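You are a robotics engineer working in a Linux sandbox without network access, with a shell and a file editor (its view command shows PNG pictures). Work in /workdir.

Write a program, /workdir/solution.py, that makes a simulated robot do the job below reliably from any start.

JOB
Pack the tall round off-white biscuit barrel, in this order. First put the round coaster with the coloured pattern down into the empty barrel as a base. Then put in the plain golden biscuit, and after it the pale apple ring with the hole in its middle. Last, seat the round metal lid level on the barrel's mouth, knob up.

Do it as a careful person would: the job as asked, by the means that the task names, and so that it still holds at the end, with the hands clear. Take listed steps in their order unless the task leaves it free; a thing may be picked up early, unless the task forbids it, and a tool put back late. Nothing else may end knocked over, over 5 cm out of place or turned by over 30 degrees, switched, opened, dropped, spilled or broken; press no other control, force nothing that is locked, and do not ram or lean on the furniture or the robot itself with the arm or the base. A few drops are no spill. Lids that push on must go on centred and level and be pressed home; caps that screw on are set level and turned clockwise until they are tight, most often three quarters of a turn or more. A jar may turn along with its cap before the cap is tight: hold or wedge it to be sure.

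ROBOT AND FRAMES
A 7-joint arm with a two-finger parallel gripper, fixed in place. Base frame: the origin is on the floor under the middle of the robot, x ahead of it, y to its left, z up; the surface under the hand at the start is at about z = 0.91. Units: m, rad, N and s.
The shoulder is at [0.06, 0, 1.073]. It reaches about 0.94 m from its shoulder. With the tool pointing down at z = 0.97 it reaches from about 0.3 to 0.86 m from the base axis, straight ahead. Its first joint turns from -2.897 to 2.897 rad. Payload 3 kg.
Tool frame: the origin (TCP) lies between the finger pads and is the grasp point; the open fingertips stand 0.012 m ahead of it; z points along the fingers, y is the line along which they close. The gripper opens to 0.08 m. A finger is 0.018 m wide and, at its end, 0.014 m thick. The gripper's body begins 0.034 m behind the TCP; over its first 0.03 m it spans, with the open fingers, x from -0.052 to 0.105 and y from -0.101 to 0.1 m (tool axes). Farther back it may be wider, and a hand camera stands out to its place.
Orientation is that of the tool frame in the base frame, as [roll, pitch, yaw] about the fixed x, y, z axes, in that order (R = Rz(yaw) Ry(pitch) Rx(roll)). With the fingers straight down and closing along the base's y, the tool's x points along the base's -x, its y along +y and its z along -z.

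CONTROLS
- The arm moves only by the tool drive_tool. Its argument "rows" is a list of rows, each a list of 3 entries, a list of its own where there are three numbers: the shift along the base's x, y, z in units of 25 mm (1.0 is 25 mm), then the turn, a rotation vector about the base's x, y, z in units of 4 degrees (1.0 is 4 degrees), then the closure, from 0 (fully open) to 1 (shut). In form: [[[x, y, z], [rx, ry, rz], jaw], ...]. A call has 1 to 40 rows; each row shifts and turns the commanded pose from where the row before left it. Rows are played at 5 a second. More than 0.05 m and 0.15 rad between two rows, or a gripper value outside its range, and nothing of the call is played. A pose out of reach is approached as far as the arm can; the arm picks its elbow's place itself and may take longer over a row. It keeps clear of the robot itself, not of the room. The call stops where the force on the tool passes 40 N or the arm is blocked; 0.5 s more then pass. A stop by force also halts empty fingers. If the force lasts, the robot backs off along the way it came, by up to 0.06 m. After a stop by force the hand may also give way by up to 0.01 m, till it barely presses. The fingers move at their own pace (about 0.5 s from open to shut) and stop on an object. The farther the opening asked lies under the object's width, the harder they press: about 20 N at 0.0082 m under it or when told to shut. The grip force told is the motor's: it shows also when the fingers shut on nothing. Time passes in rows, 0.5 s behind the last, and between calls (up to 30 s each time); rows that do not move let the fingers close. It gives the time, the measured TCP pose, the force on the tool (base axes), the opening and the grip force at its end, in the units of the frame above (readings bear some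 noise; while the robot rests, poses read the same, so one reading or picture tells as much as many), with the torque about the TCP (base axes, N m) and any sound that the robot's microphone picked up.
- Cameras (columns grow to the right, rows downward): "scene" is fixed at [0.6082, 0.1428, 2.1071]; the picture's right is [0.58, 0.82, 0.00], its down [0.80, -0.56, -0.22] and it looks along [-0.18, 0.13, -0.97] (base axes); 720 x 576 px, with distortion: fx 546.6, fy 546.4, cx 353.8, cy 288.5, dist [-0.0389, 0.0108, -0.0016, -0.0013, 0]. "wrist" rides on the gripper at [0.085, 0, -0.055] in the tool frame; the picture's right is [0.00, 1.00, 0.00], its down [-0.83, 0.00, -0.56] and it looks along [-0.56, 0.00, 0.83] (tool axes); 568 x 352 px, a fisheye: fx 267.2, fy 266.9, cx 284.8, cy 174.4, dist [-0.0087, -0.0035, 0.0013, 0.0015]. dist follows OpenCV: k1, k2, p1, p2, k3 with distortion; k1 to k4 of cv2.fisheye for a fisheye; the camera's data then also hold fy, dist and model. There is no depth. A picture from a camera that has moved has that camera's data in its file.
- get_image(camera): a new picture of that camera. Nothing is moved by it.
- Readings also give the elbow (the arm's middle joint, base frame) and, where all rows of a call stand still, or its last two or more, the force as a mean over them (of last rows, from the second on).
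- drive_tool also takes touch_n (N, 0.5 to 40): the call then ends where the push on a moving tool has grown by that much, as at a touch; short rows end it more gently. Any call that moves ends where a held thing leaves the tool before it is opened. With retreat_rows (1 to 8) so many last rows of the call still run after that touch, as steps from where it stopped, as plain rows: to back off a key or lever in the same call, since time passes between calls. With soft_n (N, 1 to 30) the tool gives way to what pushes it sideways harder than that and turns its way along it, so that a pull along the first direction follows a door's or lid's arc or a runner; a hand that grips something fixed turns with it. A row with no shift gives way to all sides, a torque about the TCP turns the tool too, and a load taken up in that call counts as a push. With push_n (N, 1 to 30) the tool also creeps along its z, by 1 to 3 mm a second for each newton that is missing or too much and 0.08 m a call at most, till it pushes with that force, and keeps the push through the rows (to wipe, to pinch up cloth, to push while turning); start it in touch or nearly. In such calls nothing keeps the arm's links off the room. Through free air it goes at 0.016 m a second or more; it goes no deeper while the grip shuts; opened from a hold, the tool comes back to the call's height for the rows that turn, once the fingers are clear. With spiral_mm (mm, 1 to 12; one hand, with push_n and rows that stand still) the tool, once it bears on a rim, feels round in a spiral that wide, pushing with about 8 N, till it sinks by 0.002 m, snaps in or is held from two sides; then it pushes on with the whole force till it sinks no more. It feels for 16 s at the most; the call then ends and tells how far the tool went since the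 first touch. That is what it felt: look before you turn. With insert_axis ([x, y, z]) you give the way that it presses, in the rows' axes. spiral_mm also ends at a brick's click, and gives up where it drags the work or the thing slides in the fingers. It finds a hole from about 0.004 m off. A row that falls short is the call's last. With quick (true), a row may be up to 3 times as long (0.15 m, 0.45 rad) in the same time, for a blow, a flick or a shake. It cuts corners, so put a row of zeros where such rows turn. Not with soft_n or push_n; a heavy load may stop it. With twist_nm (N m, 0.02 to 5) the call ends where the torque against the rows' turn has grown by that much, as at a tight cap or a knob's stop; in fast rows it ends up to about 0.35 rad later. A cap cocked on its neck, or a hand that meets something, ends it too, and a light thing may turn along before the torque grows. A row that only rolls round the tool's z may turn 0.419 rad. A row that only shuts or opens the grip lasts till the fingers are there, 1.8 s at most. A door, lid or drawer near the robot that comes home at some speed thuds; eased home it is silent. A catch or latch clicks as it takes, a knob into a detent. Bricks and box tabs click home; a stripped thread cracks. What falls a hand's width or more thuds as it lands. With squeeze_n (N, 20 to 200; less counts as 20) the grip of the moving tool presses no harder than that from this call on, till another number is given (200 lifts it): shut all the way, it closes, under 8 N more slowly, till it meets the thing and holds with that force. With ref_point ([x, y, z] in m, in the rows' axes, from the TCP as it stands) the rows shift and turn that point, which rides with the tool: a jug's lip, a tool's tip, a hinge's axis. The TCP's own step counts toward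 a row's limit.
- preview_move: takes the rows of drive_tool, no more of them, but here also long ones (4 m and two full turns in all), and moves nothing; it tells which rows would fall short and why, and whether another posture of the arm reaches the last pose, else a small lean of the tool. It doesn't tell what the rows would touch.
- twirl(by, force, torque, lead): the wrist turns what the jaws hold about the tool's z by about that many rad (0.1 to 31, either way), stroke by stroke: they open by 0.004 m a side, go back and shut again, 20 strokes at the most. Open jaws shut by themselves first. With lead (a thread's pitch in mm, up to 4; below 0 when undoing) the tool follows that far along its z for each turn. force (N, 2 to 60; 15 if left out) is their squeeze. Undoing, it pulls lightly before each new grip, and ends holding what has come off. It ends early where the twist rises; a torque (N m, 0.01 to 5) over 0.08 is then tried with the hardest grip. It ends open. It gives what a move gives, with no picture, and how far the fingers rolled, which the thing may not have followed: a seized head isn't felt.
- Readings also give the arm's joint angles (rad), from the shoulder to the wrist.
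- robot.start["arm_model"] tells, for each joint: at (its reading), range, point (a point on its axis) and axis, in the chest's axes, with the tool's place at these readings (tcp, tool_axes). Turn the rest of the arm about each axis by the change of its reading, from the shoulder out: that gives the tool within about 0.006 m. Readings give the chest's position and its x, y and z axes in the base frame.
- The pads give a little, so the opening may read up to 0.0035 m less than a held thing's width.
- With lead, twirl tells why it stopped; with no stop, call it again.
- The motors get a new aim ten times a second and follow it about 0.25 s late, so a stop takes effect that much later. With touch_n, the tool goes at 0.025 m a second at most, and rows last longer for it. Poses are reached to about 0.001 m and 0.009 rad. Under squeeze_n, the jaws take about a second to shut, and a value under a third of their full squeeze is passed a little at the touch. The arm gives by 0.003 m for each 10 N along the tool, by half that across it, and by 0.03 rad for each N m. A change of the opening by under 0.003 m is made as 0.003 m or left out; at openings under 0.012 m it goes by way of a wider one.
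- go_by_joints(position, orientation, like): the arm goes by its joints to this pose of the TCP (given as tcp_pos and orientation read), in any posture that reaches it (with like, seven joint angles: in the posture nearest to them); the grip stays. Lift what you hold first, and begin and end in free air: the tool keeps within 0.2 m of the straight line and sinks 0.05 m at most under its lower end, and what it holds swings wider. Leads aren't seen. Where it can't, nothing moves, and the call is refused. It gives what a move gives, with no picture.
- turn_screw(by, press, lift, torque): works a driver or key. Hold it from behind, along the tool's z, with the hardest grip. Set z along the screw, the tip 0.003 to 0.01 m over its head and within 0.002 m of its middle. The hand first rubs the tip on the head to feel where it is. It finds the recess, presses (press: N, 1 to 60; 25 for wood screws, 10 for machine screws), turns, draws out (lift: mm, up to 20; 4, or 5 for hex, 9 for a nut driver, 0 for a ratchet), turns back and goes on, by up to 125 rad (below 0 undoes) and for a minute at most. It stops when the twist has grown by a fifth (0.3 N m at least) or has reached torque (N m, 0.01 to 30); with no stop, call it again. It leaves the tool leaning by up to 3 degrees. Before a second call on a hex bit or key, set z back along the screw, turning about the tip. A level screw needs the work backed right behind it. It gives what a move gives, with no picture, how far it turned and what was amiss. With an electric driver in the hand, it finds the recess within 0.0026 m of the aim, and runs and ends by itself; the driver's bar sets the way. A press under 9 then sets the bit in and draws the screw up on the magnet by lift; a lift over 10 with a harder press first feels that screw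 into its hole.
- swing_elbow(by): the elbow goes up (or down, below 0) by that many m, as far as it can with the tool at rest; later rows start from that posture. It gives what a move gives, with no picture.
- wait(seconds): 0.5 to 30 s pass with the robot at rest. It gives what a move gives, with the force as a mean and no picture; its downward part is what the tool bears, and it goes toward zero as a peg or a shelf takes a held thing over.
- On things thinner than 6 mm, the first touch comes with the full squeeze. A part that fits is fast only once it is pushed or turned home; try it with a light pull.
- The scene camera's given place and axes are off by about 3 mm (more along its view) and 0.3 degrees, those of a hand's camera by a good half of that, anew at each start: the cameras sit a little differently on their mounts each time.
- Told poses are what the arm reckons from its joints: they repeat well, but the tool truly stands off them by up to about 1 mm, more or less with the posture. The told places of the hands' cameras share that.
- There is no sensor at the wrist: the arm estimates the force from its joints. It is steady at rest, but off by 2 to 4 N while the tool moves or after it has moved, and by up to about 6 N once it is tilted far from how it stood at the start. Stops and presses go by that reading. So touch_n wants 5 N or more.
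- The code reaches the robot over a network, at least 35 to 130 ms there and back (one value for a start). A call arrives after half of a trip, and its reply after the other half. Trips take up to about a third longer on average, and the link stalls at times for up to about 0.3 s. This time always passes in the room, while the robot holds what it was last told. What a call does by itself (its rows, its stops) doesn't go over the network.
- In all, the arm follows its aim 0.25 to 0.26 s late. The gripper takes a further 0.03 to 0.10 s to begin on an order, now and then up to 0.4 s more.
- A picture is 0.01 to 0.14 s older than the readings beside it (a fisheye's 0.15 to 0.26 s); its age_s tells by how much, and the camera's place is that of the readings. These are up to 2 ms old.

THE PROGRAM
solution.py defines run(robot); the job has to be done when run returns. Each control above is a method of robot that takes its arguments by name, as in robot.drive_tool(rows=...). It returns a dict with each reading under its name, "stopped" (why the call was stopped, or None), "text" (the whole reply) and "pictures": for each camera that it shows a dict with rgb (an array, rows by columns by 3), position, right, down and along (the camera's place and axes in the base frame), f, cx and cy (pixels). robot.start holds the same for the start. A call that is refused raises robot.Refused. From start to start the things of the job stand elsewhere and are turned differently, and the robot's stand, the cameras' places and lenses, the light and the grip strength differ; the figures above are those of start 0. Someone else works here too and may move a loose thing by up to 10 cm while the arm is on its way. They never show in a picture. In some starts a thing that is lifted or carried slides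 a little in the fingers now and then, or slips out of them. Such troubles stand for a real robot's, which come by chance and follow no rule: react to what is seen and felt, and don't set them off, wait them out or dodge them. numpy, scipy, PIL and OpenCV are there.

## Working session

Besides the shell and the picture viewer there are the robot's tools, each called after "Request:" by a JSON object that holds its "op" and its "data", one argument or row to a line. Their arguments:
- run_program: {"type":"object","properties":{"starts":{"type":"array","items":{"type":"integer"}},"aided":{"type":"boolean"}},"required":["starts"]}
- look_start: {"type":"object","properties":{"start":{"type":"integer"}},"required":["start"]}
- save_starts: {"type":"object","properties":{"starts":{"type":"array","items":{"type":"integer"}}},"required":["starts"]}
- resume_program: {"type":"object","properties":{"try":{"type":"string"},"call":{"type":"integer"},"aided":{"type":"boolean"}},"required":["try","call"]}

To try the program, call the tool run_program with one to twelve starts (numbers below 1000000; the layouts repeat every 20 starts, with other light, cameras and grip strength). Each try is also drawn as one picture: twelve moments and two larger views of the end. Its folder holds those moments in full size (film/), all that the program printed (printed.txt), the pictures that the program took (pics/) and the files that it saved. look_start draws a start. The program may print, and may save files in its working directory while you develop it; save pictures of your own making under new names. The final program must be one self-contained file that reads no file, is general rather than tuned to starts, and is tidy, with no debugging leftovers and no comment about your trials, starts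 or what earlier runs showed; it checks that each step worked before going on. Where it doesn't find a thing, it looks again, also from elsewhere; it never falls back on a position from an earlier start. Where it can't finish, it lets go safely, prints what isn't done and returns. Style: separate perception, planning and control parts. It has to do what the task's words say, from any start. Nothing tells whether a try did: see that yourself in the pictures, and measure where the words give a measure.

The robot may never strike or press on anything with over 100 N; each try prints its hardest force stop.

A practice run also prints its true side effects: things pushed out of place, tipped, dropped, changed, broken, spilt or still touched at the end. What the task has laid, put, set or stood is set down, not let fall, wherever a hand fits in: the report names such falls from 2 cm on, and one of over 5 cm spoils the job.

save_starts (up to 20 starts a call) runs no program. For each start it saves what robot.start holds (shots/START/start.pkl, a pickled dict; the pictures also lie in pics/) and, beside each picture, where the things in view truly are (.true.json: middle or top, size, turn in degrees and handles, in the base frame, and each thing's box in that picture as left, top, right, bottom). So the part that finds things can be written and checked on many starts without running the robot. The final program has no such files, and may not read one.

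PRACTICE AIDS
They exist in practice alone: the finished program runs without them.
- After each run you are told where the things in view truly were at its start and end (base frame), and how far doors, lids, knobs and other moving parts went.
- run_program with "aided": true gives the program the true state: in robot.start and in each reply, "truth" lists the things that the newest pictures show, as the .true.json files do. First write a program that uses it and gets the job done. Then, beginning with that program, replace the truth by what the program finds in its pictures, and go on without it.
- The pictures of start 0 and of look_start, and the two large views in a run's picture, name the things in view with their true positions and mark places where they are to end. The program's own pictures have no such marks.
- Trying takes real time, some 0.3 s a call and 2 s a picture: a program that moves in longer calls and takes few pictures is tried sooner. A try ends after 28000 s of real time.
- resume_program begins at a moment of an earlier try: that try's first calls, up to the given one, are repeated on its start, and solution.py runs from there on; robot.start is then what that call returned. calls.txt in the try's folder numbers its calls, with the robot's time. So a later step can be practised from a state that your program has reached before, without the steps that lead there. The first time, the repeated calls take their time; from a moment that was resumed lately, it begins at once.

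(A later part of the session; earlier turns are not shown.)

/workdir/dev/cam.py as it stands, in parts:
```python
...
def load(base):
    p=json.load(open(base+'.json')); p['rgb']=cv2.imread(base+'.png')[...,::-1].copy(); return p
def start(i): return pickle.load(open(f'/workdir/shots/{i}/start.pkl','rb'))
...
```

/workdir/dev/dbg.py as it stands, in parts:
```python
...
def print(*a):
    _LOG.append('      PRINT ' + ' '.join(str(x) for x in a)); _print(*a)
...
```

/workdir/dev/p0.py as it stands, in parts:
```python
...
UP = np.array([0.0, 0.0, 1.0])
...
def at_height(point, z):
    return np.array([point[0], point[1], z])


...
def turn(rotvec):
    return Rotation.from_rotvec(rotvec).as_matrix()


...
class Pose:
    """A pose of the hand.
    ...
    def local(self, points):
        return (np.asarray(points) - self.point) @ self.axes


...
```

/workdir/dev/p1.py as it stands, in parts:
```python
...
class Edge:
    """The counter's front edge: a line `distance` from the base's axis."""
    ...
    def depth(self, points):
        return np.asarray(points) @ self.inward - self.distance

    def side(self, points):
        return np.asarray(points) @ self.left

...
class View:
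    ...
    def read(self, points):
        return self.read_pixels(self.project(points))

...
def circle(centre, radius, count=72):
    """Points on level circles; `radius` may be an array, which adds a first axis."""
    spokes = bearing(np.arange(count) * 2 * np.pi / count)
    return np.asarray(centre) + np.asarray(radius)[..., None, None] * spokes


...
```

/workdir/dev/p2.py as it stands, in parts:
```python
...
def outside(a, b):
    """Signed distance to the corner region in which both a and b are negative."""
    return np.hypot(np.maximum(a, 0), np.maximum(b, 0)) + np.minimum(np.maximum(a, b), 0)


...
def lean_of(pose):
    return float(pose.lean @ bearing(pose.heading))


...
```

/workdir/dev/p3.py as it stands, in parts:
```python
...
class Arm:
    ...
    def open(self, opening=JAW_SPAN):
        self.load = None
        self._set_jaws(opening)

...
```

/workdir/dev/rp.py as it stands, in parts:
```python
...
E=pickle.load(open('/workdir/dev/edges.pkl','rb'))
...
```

View /tmp/m.png

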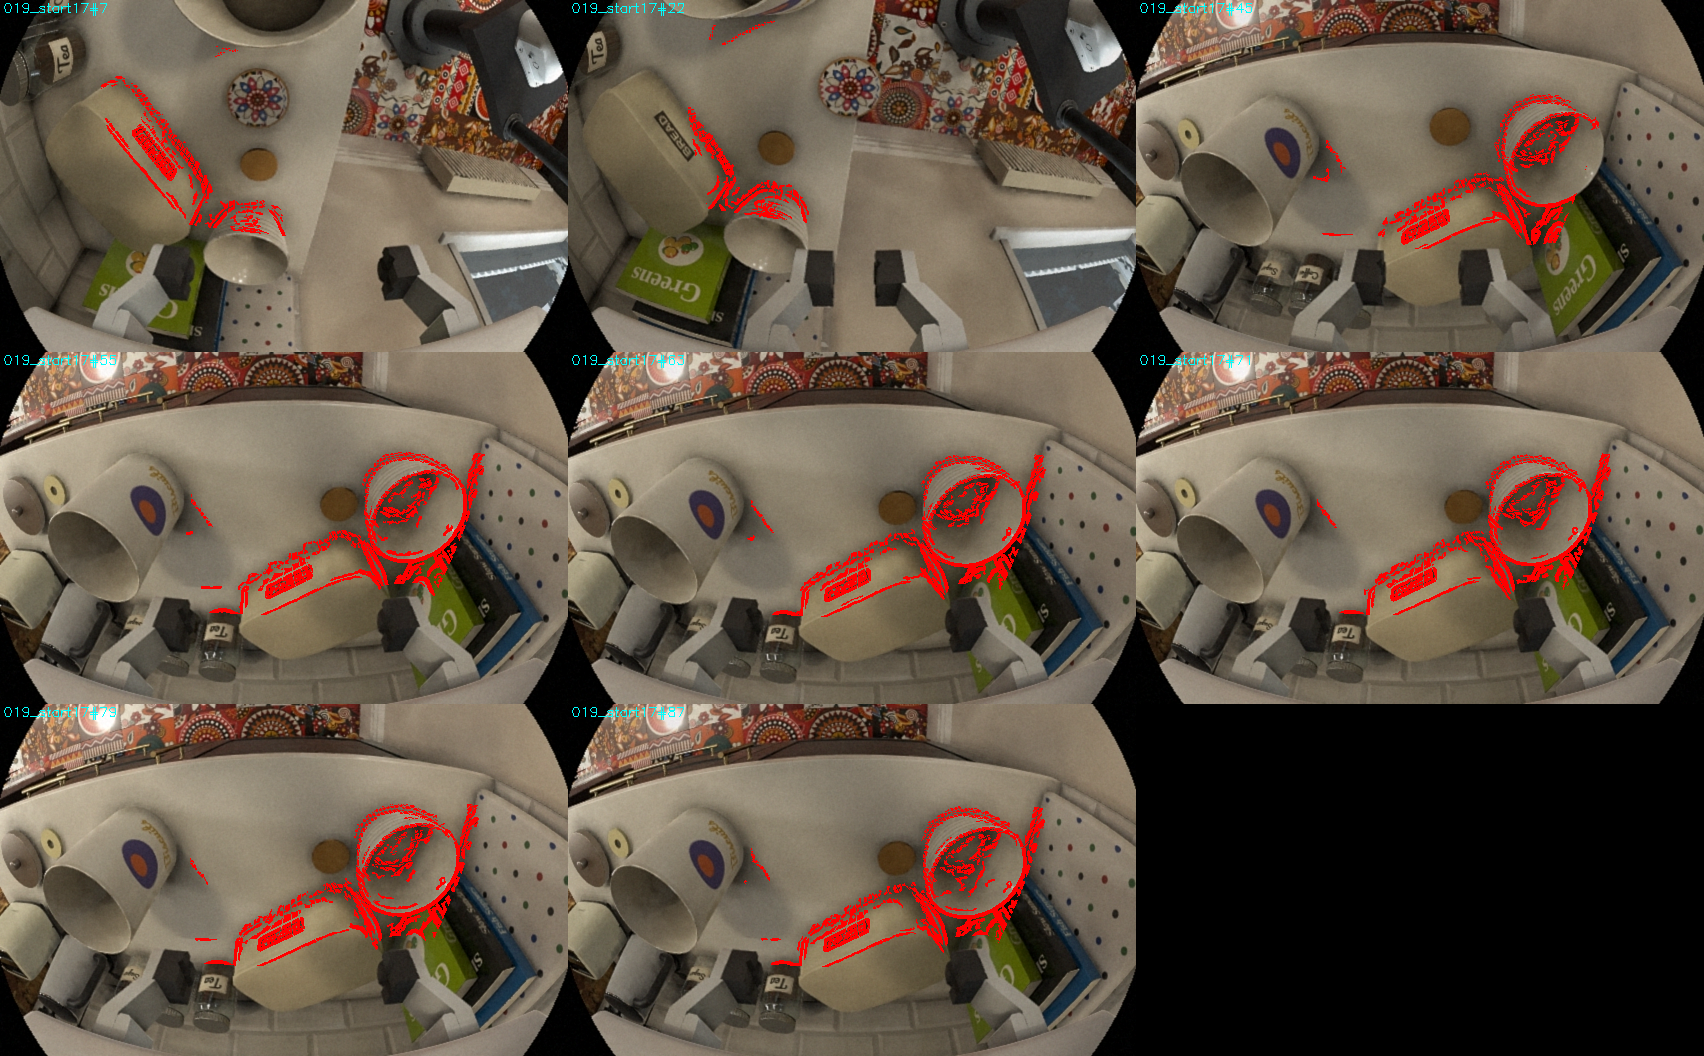

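```bash
cd /workdir/dev; cat > t17.py <<'E'
exec(open('rp.py').read())
import re
T={}
for r in glob.glob('/workdir/runs/019_start17'):
    for m in pickle.load(open(r+'/meta.pkl','rb')): T.update(m['truth'])
e=Edge(*E[17])
for k,t in T.items():
    if t['centre'][2]>0.9: print(k,'n %.3f t %.3f'%(e.depth(t['centre']),e.side(t['centre'])),t['size'],'yaw',t['yaw']-45,t['foot_top_z'])
L=open('/workdir/runs/019_start17/log.txt').read()
b=np.array(T['bowl']['centre']); tin=T['bread tin']
for m in re.finditer(r'plan_grip Pose\(point=array\((\[.*?\])\), heading=(?:np.float64\()?([-\d.]+)\)?, lean=array\((\[.*?\])\)(?:(?!plan_grip).)*?p=(\[[^\]]*\]) F=[^\n]*stopped',L,re.S):
    p=Pose(np.array(eval(m[4])),float(m[2]),np.array(eval(m[3])))
    rim=p.local(circle(at_height(b,T['bowl']['foot_top_z'][1]),T['bowl']['size'][0]/2,72))
    k=np.argmin(outside(outside(np.abs(rim[:,0])-0.03,np.abs(rim[:,1])-0.1),rim[:,2]+0.034))
    R=turn(np.radians(tin['yaw'])*UP); sx,sy=np.array(tin['size'][:2])/2
    top=p.local(at_height(tin['centre'],1.01)+np.array([[a,c,0] for a in np.linspace(-sx,sx,40) for c in np.linspace(-sy,sy,40)])@R.T)
    j=np.argmin(outside(outside(np.abs(top[:,0])-0.03,np.abs(top[:,1])-0.1),top[:,2]+0.034))
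    print(p.point,'h %.0f'%np.degrees(p.heading),'l %.2f'%lean_of(p),'bowl',rim[k],'tin',top[j])
E
python3 t17.py; python3 - <<'E'
import cv2,glob,numpy as np
fs=sorted(glob.glob('/workdir/runs/019_start17/film/*.png'))
print(cv2.imread(fs[0]).shape,[f.split('/')[-1] for f in fs])
E
```

```text
coaster n 0.097 t 0.079 [0.092, 0.092, 0.006] yaw -137.0 [0.914, 0.92]
biscuit barrel n 0.119 t 0.077 [0.148, 0.148, 0.18] yaw -160.0 [0.91, 1.09]
biscuit n 0.145 t 0.405 [0.062, 0.062, 0.008] yaw -111.0 [0.91, 0.918]
apple ring n 0.092 t -0.156 [0.07, 0.067, 0.008] yaw -102.0 [0.91, 0.918]
biscuit barrel lid n 0.118 t -0.299 [0.154, 0.154, 0.048] yaw -84.0 [0.91, 0.958]
lid n 0.457 t 0.175 [0.079, 0.078, 0.015] yaw -90.0 [1.046, 1.061]
bread tin lid n 0.338 t 0.375 [0.271, 0.177, 0.022] yaw -55.0 [0.996, 1.018]
screw-top storage jar n 0.458 t -0.036 [0.092, 0.092, 0.148] yaw -90.0 [0.91, 1.058]
bread tin n 0.336 t 0.374 [0.272, 0.178, 0.094] yaw -55.0 [0.91, 1.004]
bowl n 0.119 t 0.507 [0.15, 0.15, 0.096] yaw 1.0 [0.91, 1.006]
kettle n 0.403 t -0.183 [0.219, 0.156, 0.196] yaw 110.0 [0.926, 1.122]
(400, 640, 3) ['00_0s.png', '01_16s.png', '02_33s.png', '03_57s.png', '04_68s.png', '05_80s.png', '06_97s.png', '07_112s.png', '08_125s.png', '09_150s.png', '10_167s.png', '11_183s.png']Traceback (most recent call last):
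  File "/workdir/dev/t17.py", line 8, in <module>
    if t['centre'][2]>0.9: print(k,'n %.3f t %.3f'%(e.depth(t['centre']),e.side(t['centre'])),t['size'],'yaw',t['yaw']-45,t['foot_top_z'])
                                                                                              ~^^^^^^^^
KeyError: 'size'
```

View /workdir/runs/019_start17/film.png

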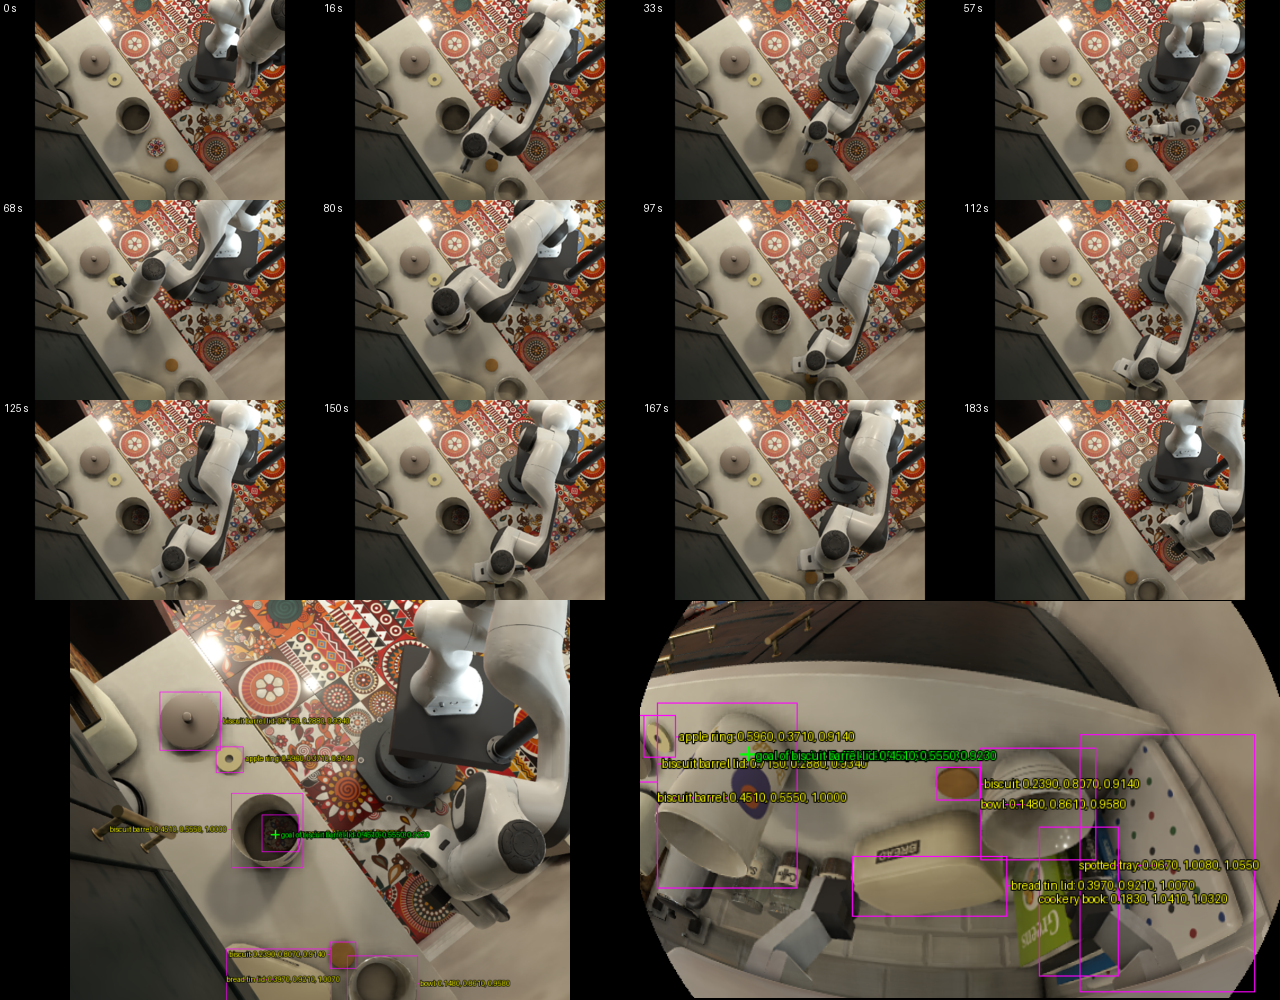

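```bash
cd /workdir/dev; sed -i "s/if t\['centre'\]\[2\]>0.9: print/if 'size' in t and t['centre'][2]>0.9 and k in ('toaster','spotted tray','cookery book'): print/" t17.py; python3 t17.py; python3 -c "
import pickle,json
s=pickle.load(open('/workdir/shots/0/start.pkl','rb')); print(s.keys()); print(s['arm_model'])"
```

```text
spotted tray n 0.165 t 0.669 [0.32, 0.03, 0.29] yaw 0.0 [0.91, 1.2]
cookery book n 0.316 t 0.584 [0.22, 0.024, 0.22] yaw 0.0 [0.91, 1.13]
dict_keys(['stopped', 'text', 'time_s', 'tcp_pos', 'orientation', 'force', 'torque', 'width', 'gripper_force', 'joint angles', 'elbow', 'chest position', 'chest axes', 'pictures', 'arm_model'])
{'at': [0.46216, -0.18326, 0.0473, 1.4385, 0.0096, 1.88373, 0.51278], 'range': [[-2.86234, 2.86234], [-1.72788, 1.72788], [-2.86234, 2.86234], [0.10472, 3.03687], [-2.86234, 2.86234], [-0.57596, 3.12414], [-3.64774, 2.07694]], 'point': [[0.06, 0.0, 0.0], [0.06, 0.0, 0.0], [0.0085, -0.0257, 0.3107], [0.0793, 0.0139, 0.3257], [0.3749, 0.1808, 0.5232], [0.3749, 0.1808, 0.5232], [0.4519, 0.224, 0.4165]], 'axis': [[0.0, 0.0, 1.0], [-0.4459, 0.8951, 0.0], [-0.1631, -0.0812, 0.9833], [-0.487, 0.8734, -0.0086], [0.829, 0.4653, 0.3101], [-0.4896, 0.872, 0.0005], [0.0018, 0.0016, -1.0]], 'slides': [False, False, False, False, False, False, False], 'tcp': [0.452, 0.2242, 0.3165], 'tool_axes': [[-1.0, 0.0011, -0.0018], [0.0011, 1.0, 0.0016], [0.0018, 0.0016, -1.0]]}Traceback (most recent call last):
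  File "/workdir/dev/t17.py", line 12, in <module>
    p=Pose(np.array(eval(m[4])),float(m[2]),np.array(eval(m[3])))
                                                     ~~~~^^^^^^
  File "<string>", line 1
    [-0.0313,  0.1467,  0.    ]))
                               ^
SyntaxError: unmatched ')'
```

```bash
cd /workdir/dev; python3 - <<'E'
s=open('t17.py').read()
s=s.replace(r"(\[.*?\])",r"(\[[^\]]*\])")
open('t17.py','w').write(s)
E
python3 t17.py; python3 - <<'E'
import cv2,numpy as np
a=[cv2.imread('/workdir/runs/019_start17/film/'+f) for f in ('03_57s.png','05_80s.png','11_183s.png')]
import glob
b=[cv2.imread(f) for f in sorted(glob.glob('/workdir/runs/015_start15/pics/*scene.png'))[:4]]
cv2.imwrite('/tmp/m.png',np.hstack([cv2.resize(x[60:330,130:400],None,fx=2.2,fy=2.2,interpolation=cv2.INTER_CUBIC) for x in b[:3]]))
E
```

```text
spotted tray n 0.165 t 0.669 [0.32, 0.03, 0.29] yaw 0.0 [0.91, 1.2]
cookery book n 0.316 t 0.584 [0.22, 0.024, 0.22] yaw 0.0 [0.91, 1.13]
[0.235 0.797 1.021] h 74 l 0.25 bowl [0.04  0.093 0.005] tin [-0.054  0.005  0.025]
[0.237 0.804 0.979] h 124 l 0.30 bowl [-0.029  0.041 -0.019] tin [ 0.01  -0.097 -0.036]
[0.236 0.796 1.016] h 104 l 0.25 bowl [-0.006  0.069  0.012] tin [-0.016 -0.107  0.01 ]
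[0.234 0.796 1.015] h 104 l 0.25 bowl [-0.006  0.067  0.011] tin [-0.019 -0.103  0.01 ]
[0.235 0.793 1.021] h 54 l 0.25 bowl [0.041 0.048 0.005] tin [-0.052  0.028  0.024]
```

View /tmp/m.png

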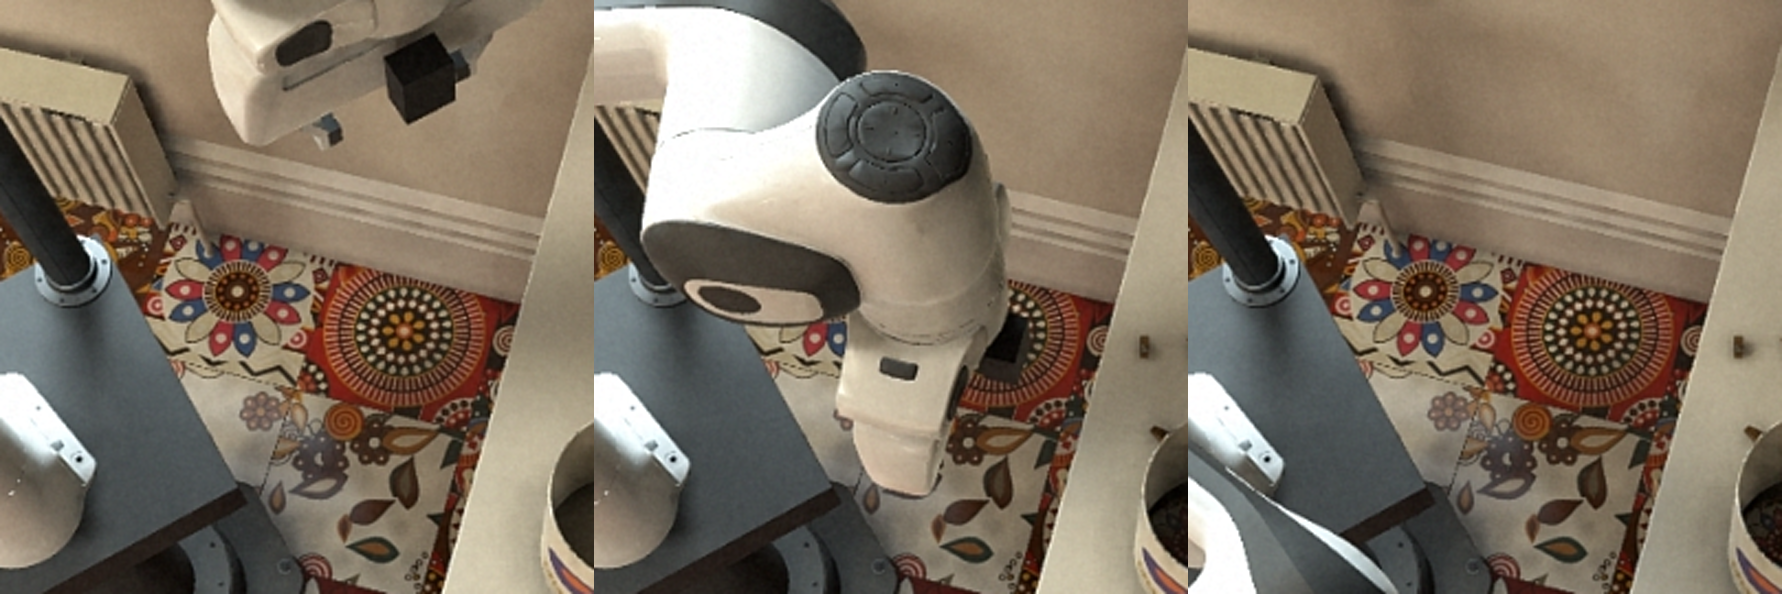

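```bash
cd /workdir/dev; wc -l p*.py dbg.py; cat build.sh; cat p0.py p2.py
```

```text
  137 p0.py
  429 p1.py
  245 p2.py
  112 p3.py
  352 p4.py
   48 dbg.py
 1323 total
#!/bin/bash
cd /workdir/dev
if [ "$1" = final ]; then cat p0.py p1.py p2.py p3.py p4.py > ../solution.py; else cat p0.py p1.py p2.py p3.py p4.py dbg.py > ../solution.py; fi
python3 -m py_compile ../solution.py && rm -rf ../__pycache__
"""Pack the biscuit barrel: coaster, biscuit, apple ring, then the lid.

The coaster is wider than the jaws, so it is drawn part way over the counter's
edge and pinched by its faces. The hand does not fit into the barrel, so each
thing is let go as deep inside the mouth as the fingers reach.

Parts: measures and poses, perception, planning, control, the job's steps.
All places are in the robot's base frame, in metres and radians.
"""
import copy
from dataclasses import dataclass, replace

import cv2
import numpy as np
from scipy import ndimage
from scipy.spatial import cKDTree
from scipy.spatial.transform import Rotation

# =============================================================================
# Measures and poses
# =============================================================================

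COUNTER_Z = 0.91
UP = np.array([0.0, 0.0, 1.0])


@dataclass(frozen=True)
class Shape:
    """An upright cylinder: its radius, and its side's span above its foot."""
    name: str
    radius: float
    low: float
    high: float


COASTER = Shape("coaster", 0.046, 0.0, 0.006)
BISCUIT = Shape("biscuit", 0.0303, 0.0, 0.008)
RING = Shape("apple ring", 0.034, 0.0, 0.008)
LID = Shape("lid", 0.0765, 0.008, 0.026)
BARREL = Shape("barrel", 0.074, 0.0, 0.18)
THINGS = (LID, BARREL, COASTER, BISCUIT, RING)
FOOD = (BISCUIT, RING)

KNOB = Shape("knob", 0.013, LID.high, 0.048)
BARREL_WALL = 0.0013
BARREL_FLOOR_Z = COUNTER_Z + 0.004
RIM_Z = COUNTER_Z + BARREL.high
SEATED_TOP_Z = RIM_Z + LID.high - LID.low

JAW_SPAN = 0.08
FINGERTIP = 0.012
FINGERS_DOWN = np.diag([-1.0, 1.0, -1.0])


def bearing(angle):
    """Level unit vector(s) at the given angle(s) from the base's x."""
    angle = np.asarray(angle, float)
    return np.stack([np.cos(angle), np.sin(angle), np.zeros_like(angle)], -1)


def angle_of(vector):
    return float(np.arctan2(vector[1], vector[0]))


def at_height(point, z):
    return np.array([point[0], point[1], z])


def gap(a, b):
    """Level distance between two points."""
    return float(np.hypot(a[0] - b[0], a[1] - b[1]))


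def unit(vector):
    return vector / np.linalg.norm(vector)


def turn(rotvec):
    return Rotation.from_rotvec(rotvec).as_matrix()


@dataclass(frozen=True)
class Pose:
    """A pose of the hand.

    With no lean the fingers point down and the hand camera looks along
    `heading`. `lean` is a level vector: the fingers swing towards it by its
    length. The heading is kept unwrapped, so blends respect the wrist's range.
    """
    point: np.ndarray
    heading: float
    lean: np.ndarray

    @property
    def axes(self):
        return turn(np.cross(self.lean, UP)) @ turn(self.heading * UP) @ FINGERS_DOWN

    @classmethod
    def from_axes(cls, point, axes):
        z = axes[:, 2]
        sideways = np.hypot(z[0], z[1])
        lean = at_height(z, 0.0) * np.arctan2(sideways, -z[2]) / max(sideways, 1e-9)
        upright = turn(np.cross(lean, UP)).T @ axes
        return cls(np.array(point, float), wrist_heading(angle_of(-upright[:, 0]), point), lean)

    def at(self, point):
        return replace(self, point=np.array(point, float))

    def shifted(self, offset):
        return self.at(self.point + offset)

    def raised(self, z):
        return self.at(at_height(self.point, z))

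    def blend(self, other, share):
        return Pose(self.point + share * (other.point - self.point),
                    self.heading + share * (other.heading - self.heading),
                    self.lean + share * (other.lean - self.lean))

    def carry(self, local):
        """Base-frame places of points given in the tool frame."""
        return np.asarray(local) @ self.axes.T + self.point

    def local(self, points):
        return (np.asarray(points) - self.point) @ self.axes


def wrist_heading(heading, point):
    """The heading, unwrapped into the one turn that the wrist's range lies in."""
    middle = angle_of(point) + np.pi / 4
    return middle + (heading - middle + np.pi) % (2 * np.pi) - np.pi


def box_corners(x, y, z):
    return np.array([[a, b, c] for a in x for b in y for c in z])


# =============================================================================
# Planning
# =============================================================================

CLEAR_Z = RIM_Z + 0.015
TRAVEL_Z = RIM_Z + 0.04
COASTER_CARRY_Z = RIM_Z + 0.108
LOOK_Z = RIM_Z + 0.14
CLUTTER_Z = COUNTER_Z + 0.12
MARGIN = 0.025

# A wall cupboard overhangs the counter: depth and height from which it and
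# its handles are in the wrist's way.
OVERHEAD = ((0.25, 1.40), (0.215, 1.455))

SHOULDER = np.array([0.06, 0.0, 1.073])
ARM_REACH = 0.7
WRIST_BACK, WRIST_OFFSET, WRIST_RADIUS = 0.207, 0.088, 0.05
WRIST_TOP = circle([0.0, 0.0, -0.287], 0.047, 12)
BODY_BACK = 0.034

PERCH_DEPTH = 0.013     # the coaster's middle behind the edge, for the pinch
PINCH_TILT = 0.05
CARRY_LEAN, DROP_LEAN = 0.44, 0.26


def lattice(*spans):
    lines = [np.linspace(low, high, int((high - low) / 0.02) + 2) for low, high in spans]
    return np.stack(np.meshgrid(*lines), -1).reshape(-1, 3)


HAND_BODY = np.vstack([lattice((-0.035, 0.035), (-0.101, 0.101), (-0.145, -BODY_BACK)),
                       lattice((-0.052, 0.105), (-0.04, 0.04), (-0.11, -BODY_BACK))])


def wrist_joint(pose):
    """Place and axis of the joint that pitches the hand."""
    along = pose.axes[:, 2]
    behind = pose.point - WRIST_BACK * along
    axis = unit(np.cross(at_height(behind - SHOULDER, 0.0), along))
    return behind - WRIST_OFFSET * np.cross(along, axis), axis


def overreach(pose):
    return float(np.linalg.norm(wrist_joint(pose)[0] - SHOULDER)) - ARM_REACH


def arm_balls(pose):
    """Middles and radii of balls that cover the hand's body and the wrist."""
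    joint, axis = wrist_joint(pose)
    wrist = np.vstack([pose.carry([[0, 0, -back] for back in (0.15, 0.18, 0.21)]),
                       joint + np.outer([0.0, 0.04, 0.08], axis)])
    return (np.vstack([pose.carry(HAND_BODY), wrist]),
            np.r_[np.zeros(len(HAND_BODY)), np.full(len(wrist), WRIST_RADIUS)])


def outside(a, b):
    """Signed distance to the corner region in which both a and b are negative."""
    return np.hypot(np.maximum(a, 0), np.maximum(b, 0)) + np.minimum(np.maximum(a, b), 0)


def shortfall(clearances, margin=MARGIN):
    """Cost of a clearance: 0 beyond the margin, 1 at a touch."""
    return max(0.0, 1 - float(np.min(clearances)) / margin) ** 2


class Room:
    """What has been seen of the counter and the things on it."""

    def __init__(self, edge):
        self.edge = edge
        self.places = {}
        self.clutter = np.zeros((0, 2))

    @property
    def clutter(self):
        return self._clutter

    @clutter.setter
    def clutter(self, spots):
        self._clutter = cKDTree(spots)

    def headroom(self, pose):
        top = pose.carry(WRIST_TOP)
        return min(outside(depth - self.edge.depth(top), z - top[:, 2]).min() for depth, z in OVERHEAD)

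    def ducked(self, pose):
        """The pose, leaning just enough to keep the wrist in reach and clear of the cupboard."""
        for extra in np.arange(0.0, 0.7, 0.02):
            leaning = replace(pose, lean=pose.lean + extra * self.edge.inward)
            if self.headroom(leaning) > 0 and overreach(leaning) <= 0:
                break
        return leaning

    def passing(self, pose, z):
        """The pose at height z above the given one, or as near there as the arm gets."""
        return self.ducked(within_reach(pose.raised(z)))

    def crowding(self, points, radii, besides, margin=MARGIN):
        """Cost of balls coming near the clutter or any thing but `besides`."""
        height = points[:, 2]
        distances = np.minimum(self.clutter.query(points[:, :2])[0], 1.0)
        cost = 0.5 * shortfall(outside(distances, height - CLUTTER_Z) - radii, margin)
        for shape, foot in self.places.items():
            if shape is not besides:
                off = np.linalg.norm(points[:, :2] - foot[:2], axis=1)
                for part in (shape, KNOB) if shape is LID else (shape,):
                    clearances = outside(off - part.radius, height - foot[2] - part.high) - radii
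                    cost += (2 if shape is BARREL else 0.5) * shortfall(clearances, margin)
        return cost

    def cost(self, pose, opening, shape):
        """How awkward the pose is for working on the given thing."""
        points, radii = arm_balls(pose)
        fingers = pose.carry([[0, sign * (opening / 2 + 0.007), 0.003] for sign in (-1, 1)])
        return (self.crowding(points, radii, shape)
                + self.crowding(fingers, 0.011, shape, 0.008)
                + shortfall(outside(-self.edge.depth(points), points[:, 2] - COUNTER_Z) - radii, 0.015)
                + 2 * shortfall(self.headroom(pose), 0.01)
                + 2 * shortfall(-overreach(pose) + 0.02, 0.02)
                + 0.05 * (pose.heading - angle_of(pose.point)) ** 2
                + 3 * pose.lean @ pose.lean)


def upright_poses(point, lean):
    """Poses at the point for all headings, each leaning along its own heading."""
    headings = angle_of(point) + np.radians(np.arange(-100, 181, 10))
    return [Pose(point, heading, lean * bearing(heading)) for heading in headings]


def tips_on(point, lean):
    """The tool's place at which the fingertips rest on the given point."""
    return point + (FINGERTIP * np.cos(lean) + 0.009 * abs(np.sin(lean))) * UP


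def lean_of(pose):
    return float(pose.lean @ bearing(pose.heading))


def plan_look(room, place, slant=0.0):
    """A pose from which the hand camera overlooks the place."""
    heading = room.edge.angle + slant
    point = at_height(place, LOOK_Z) - 0.02 * bearing(heading)
    point -= max(room.edge.depth(point) - 0.15, 0.0) * room.edge.inward
    pose = Pose(point, wrist_heading(heading, point), np.zeros(3))
    return within_reach(pose)


def within_reach(pose):
    while overreach(pose) > 0:
        pose = pose.shifted(-0.01 * unit(at_height(pose.point - SHOULDER, 0.0)))
    return pose


def plan_survey(room):
    """Poses before the counter from which the hand camera sees all of it."""
    edge = room.edge
    for side in (0.0, -0.35, 0.3):
        point = edge.point(-0.06, side, LOOK_Z + 0.04)
        yield within_reach(Pose(point, wrist_heading(edge.angle, point), np.zeros(3)))


def plan_grip(room, shape):
    """The pose at which the open fingers stand on the counter round a flat thing."""
    poses = [pose for lean in np.arange(-0.1, 0.56, 0.05)
             for pose in upright_poses(tips_on(room.places[shape], lean), lean)]
    return min(poses, key=lambda pose: room.cost(pose, JAW_SPAN, shape))


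def plan_pinch(room, coaster, slant):
    """The pose that takes the overhanging coaster by its faces, fingers level."""
    along = bearing(room.edge.angle - slant)
    heading = wrist_heading(room.edge.angle + np.pi / 2 - slant, coaster)
    middle = coaster - max(room.edge.depth(coaster) - PERCH_DEPTH, 0.0) * room.edge.inward
    pose = Pose(middle + 0.007 * UP, heading, (np.pi / 2 - PINCH_TILT) * along)
    return pose.shifted(-0.036 * along + 0.010 * pose.axes[:, 0])


def pinch_slant(room, coaster):
    """The fingers come from the left, the more so the nearer the robot's body is."""
    return float(np.interp(room.edge.side(coaster), [0.04, 0.14], np.radians([50, 35])))


def plan_drag(room, opening):
    """The pose that presses on the coaster, and the way from there to the edge."""
    edge, coaster = room.edge, room.places[COASTER]

    def perch_cost(perch):
        track = np.linspace(coaster, perch, 12) + 0.003 * UP
        flat = sum(shortfall(np.linalg.norm(track - foot, axis=1) - COASTER.radius - shape.radius, 0.015)
                   for shape, foot in room.places.items() if shape is not COASTER)
        hand = arm_balls(plan_pinch(room, perch, pinch_slant(room, perch)))
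        return (flat + room.crowding(track + 0.01 * UP, COASTER.radius, COASTER, 0.015)
                + room.crowding(*hand, COASTER) + gap(perch, coaster) + 3 * max(0.12 - edge.side(perch), 0))

    perches = edge.point(PERCH_DEPTH, edge.side(coaster) + np.arange(-0.1, 0.21, 0.01))
    way = min(perches, key=perch_cost) - coaster
    spot = coaster + 0.016 * edge.inward + COASTER.high * UP
    poses = [pose for lean in np.arange(0.0, 0.61, 0.1) for pose in upright_poses(tips_on(spot, lean), lean)]
    return min(poses, key=lambda pose: sum(room.cost(pose.shifted(share * way), opening, COASTER)
                                           for share in (0.0, 0.5, 1.0))), way


def plan_drop(room, shape, lean):
    """The pose over the barrel's mouth, and the deepest one inside it.

    The coaster hangs edge down with a lean, so that it falls over onto its back.
    The other things are let go about level, at the lean that they were gripped with.
    """
    edge, barrel = room.edge, room.places[BARREL]
    if shape is COASTER:
        heading = wrist_heading(edge.angle + np.pi / 2, barrel)
        over = Pose(at_height(barrel - 0.010 * edge.left, COASTER_CARRY_Z), heading, CARRY_LEAN * edge.inward)
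        inside = Pose(over.point + 0.008 * edge.inward, heading, DROP_LEAN * edge.inward)
    else:
        heading = wrist_heading(edge.angle, barrel)
        over = inside = Pose(at_height(barrel, TRAVEL_Z), heading, np.clip(lean, 0.0, 0.25) * edge.inward)
    inside = room.ducked(inside.raised(RIM_Z))
    rise = (BARREL.radius + 0.008) * np.tan(np.linalg.norm(inside.lean))
    return room.ducked(over), inside.raised(RIM_Z - BODY_BACK + 0.004 + rise)


def plan_view_inside(room):
    """The pose from which the hand camera sees the barrel's whole floor."""
    point = at_height(room.places[BARREL], TRAVEL_Z) + 0.04 * room.edge.left
    return room.ducked(Pose(point, wrist_heading(room.edge.angle + np.pi / 2, point), np.zeros(3)))


def plan_lid(room, leans=np.arange(0.0, 0.56, 0.05)):
    """The pose at the lid's knob and the pose over the barrel, with one lean for both."""
    def cost(pose):
        return room.cost(pose, JAW_SPAN, LID)

    tops = room.places[LID] + LID.high * UP, at_height(room.places[BARREL], RIM_Z + LID.high + 0.026)
    plans = [[min(upright_poses(tips_on(top, lean), lean), key=cost) for top in tops] for lean in leans]
    return min(plans, key=lambda plan: sum(map(cost, plan)))


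def plan_seat(pose, lid, middle):
    """The pose in which the held lid lies level on the rim round `middle`."""
    top, normal = lid
    levelling = turn(np.cross(normal, UP))
    return Pose.from_axes(at_height(middle, SEATED_TOP_Z) - levelling @ (top - pose.point), levelling @ pose.axes)
```

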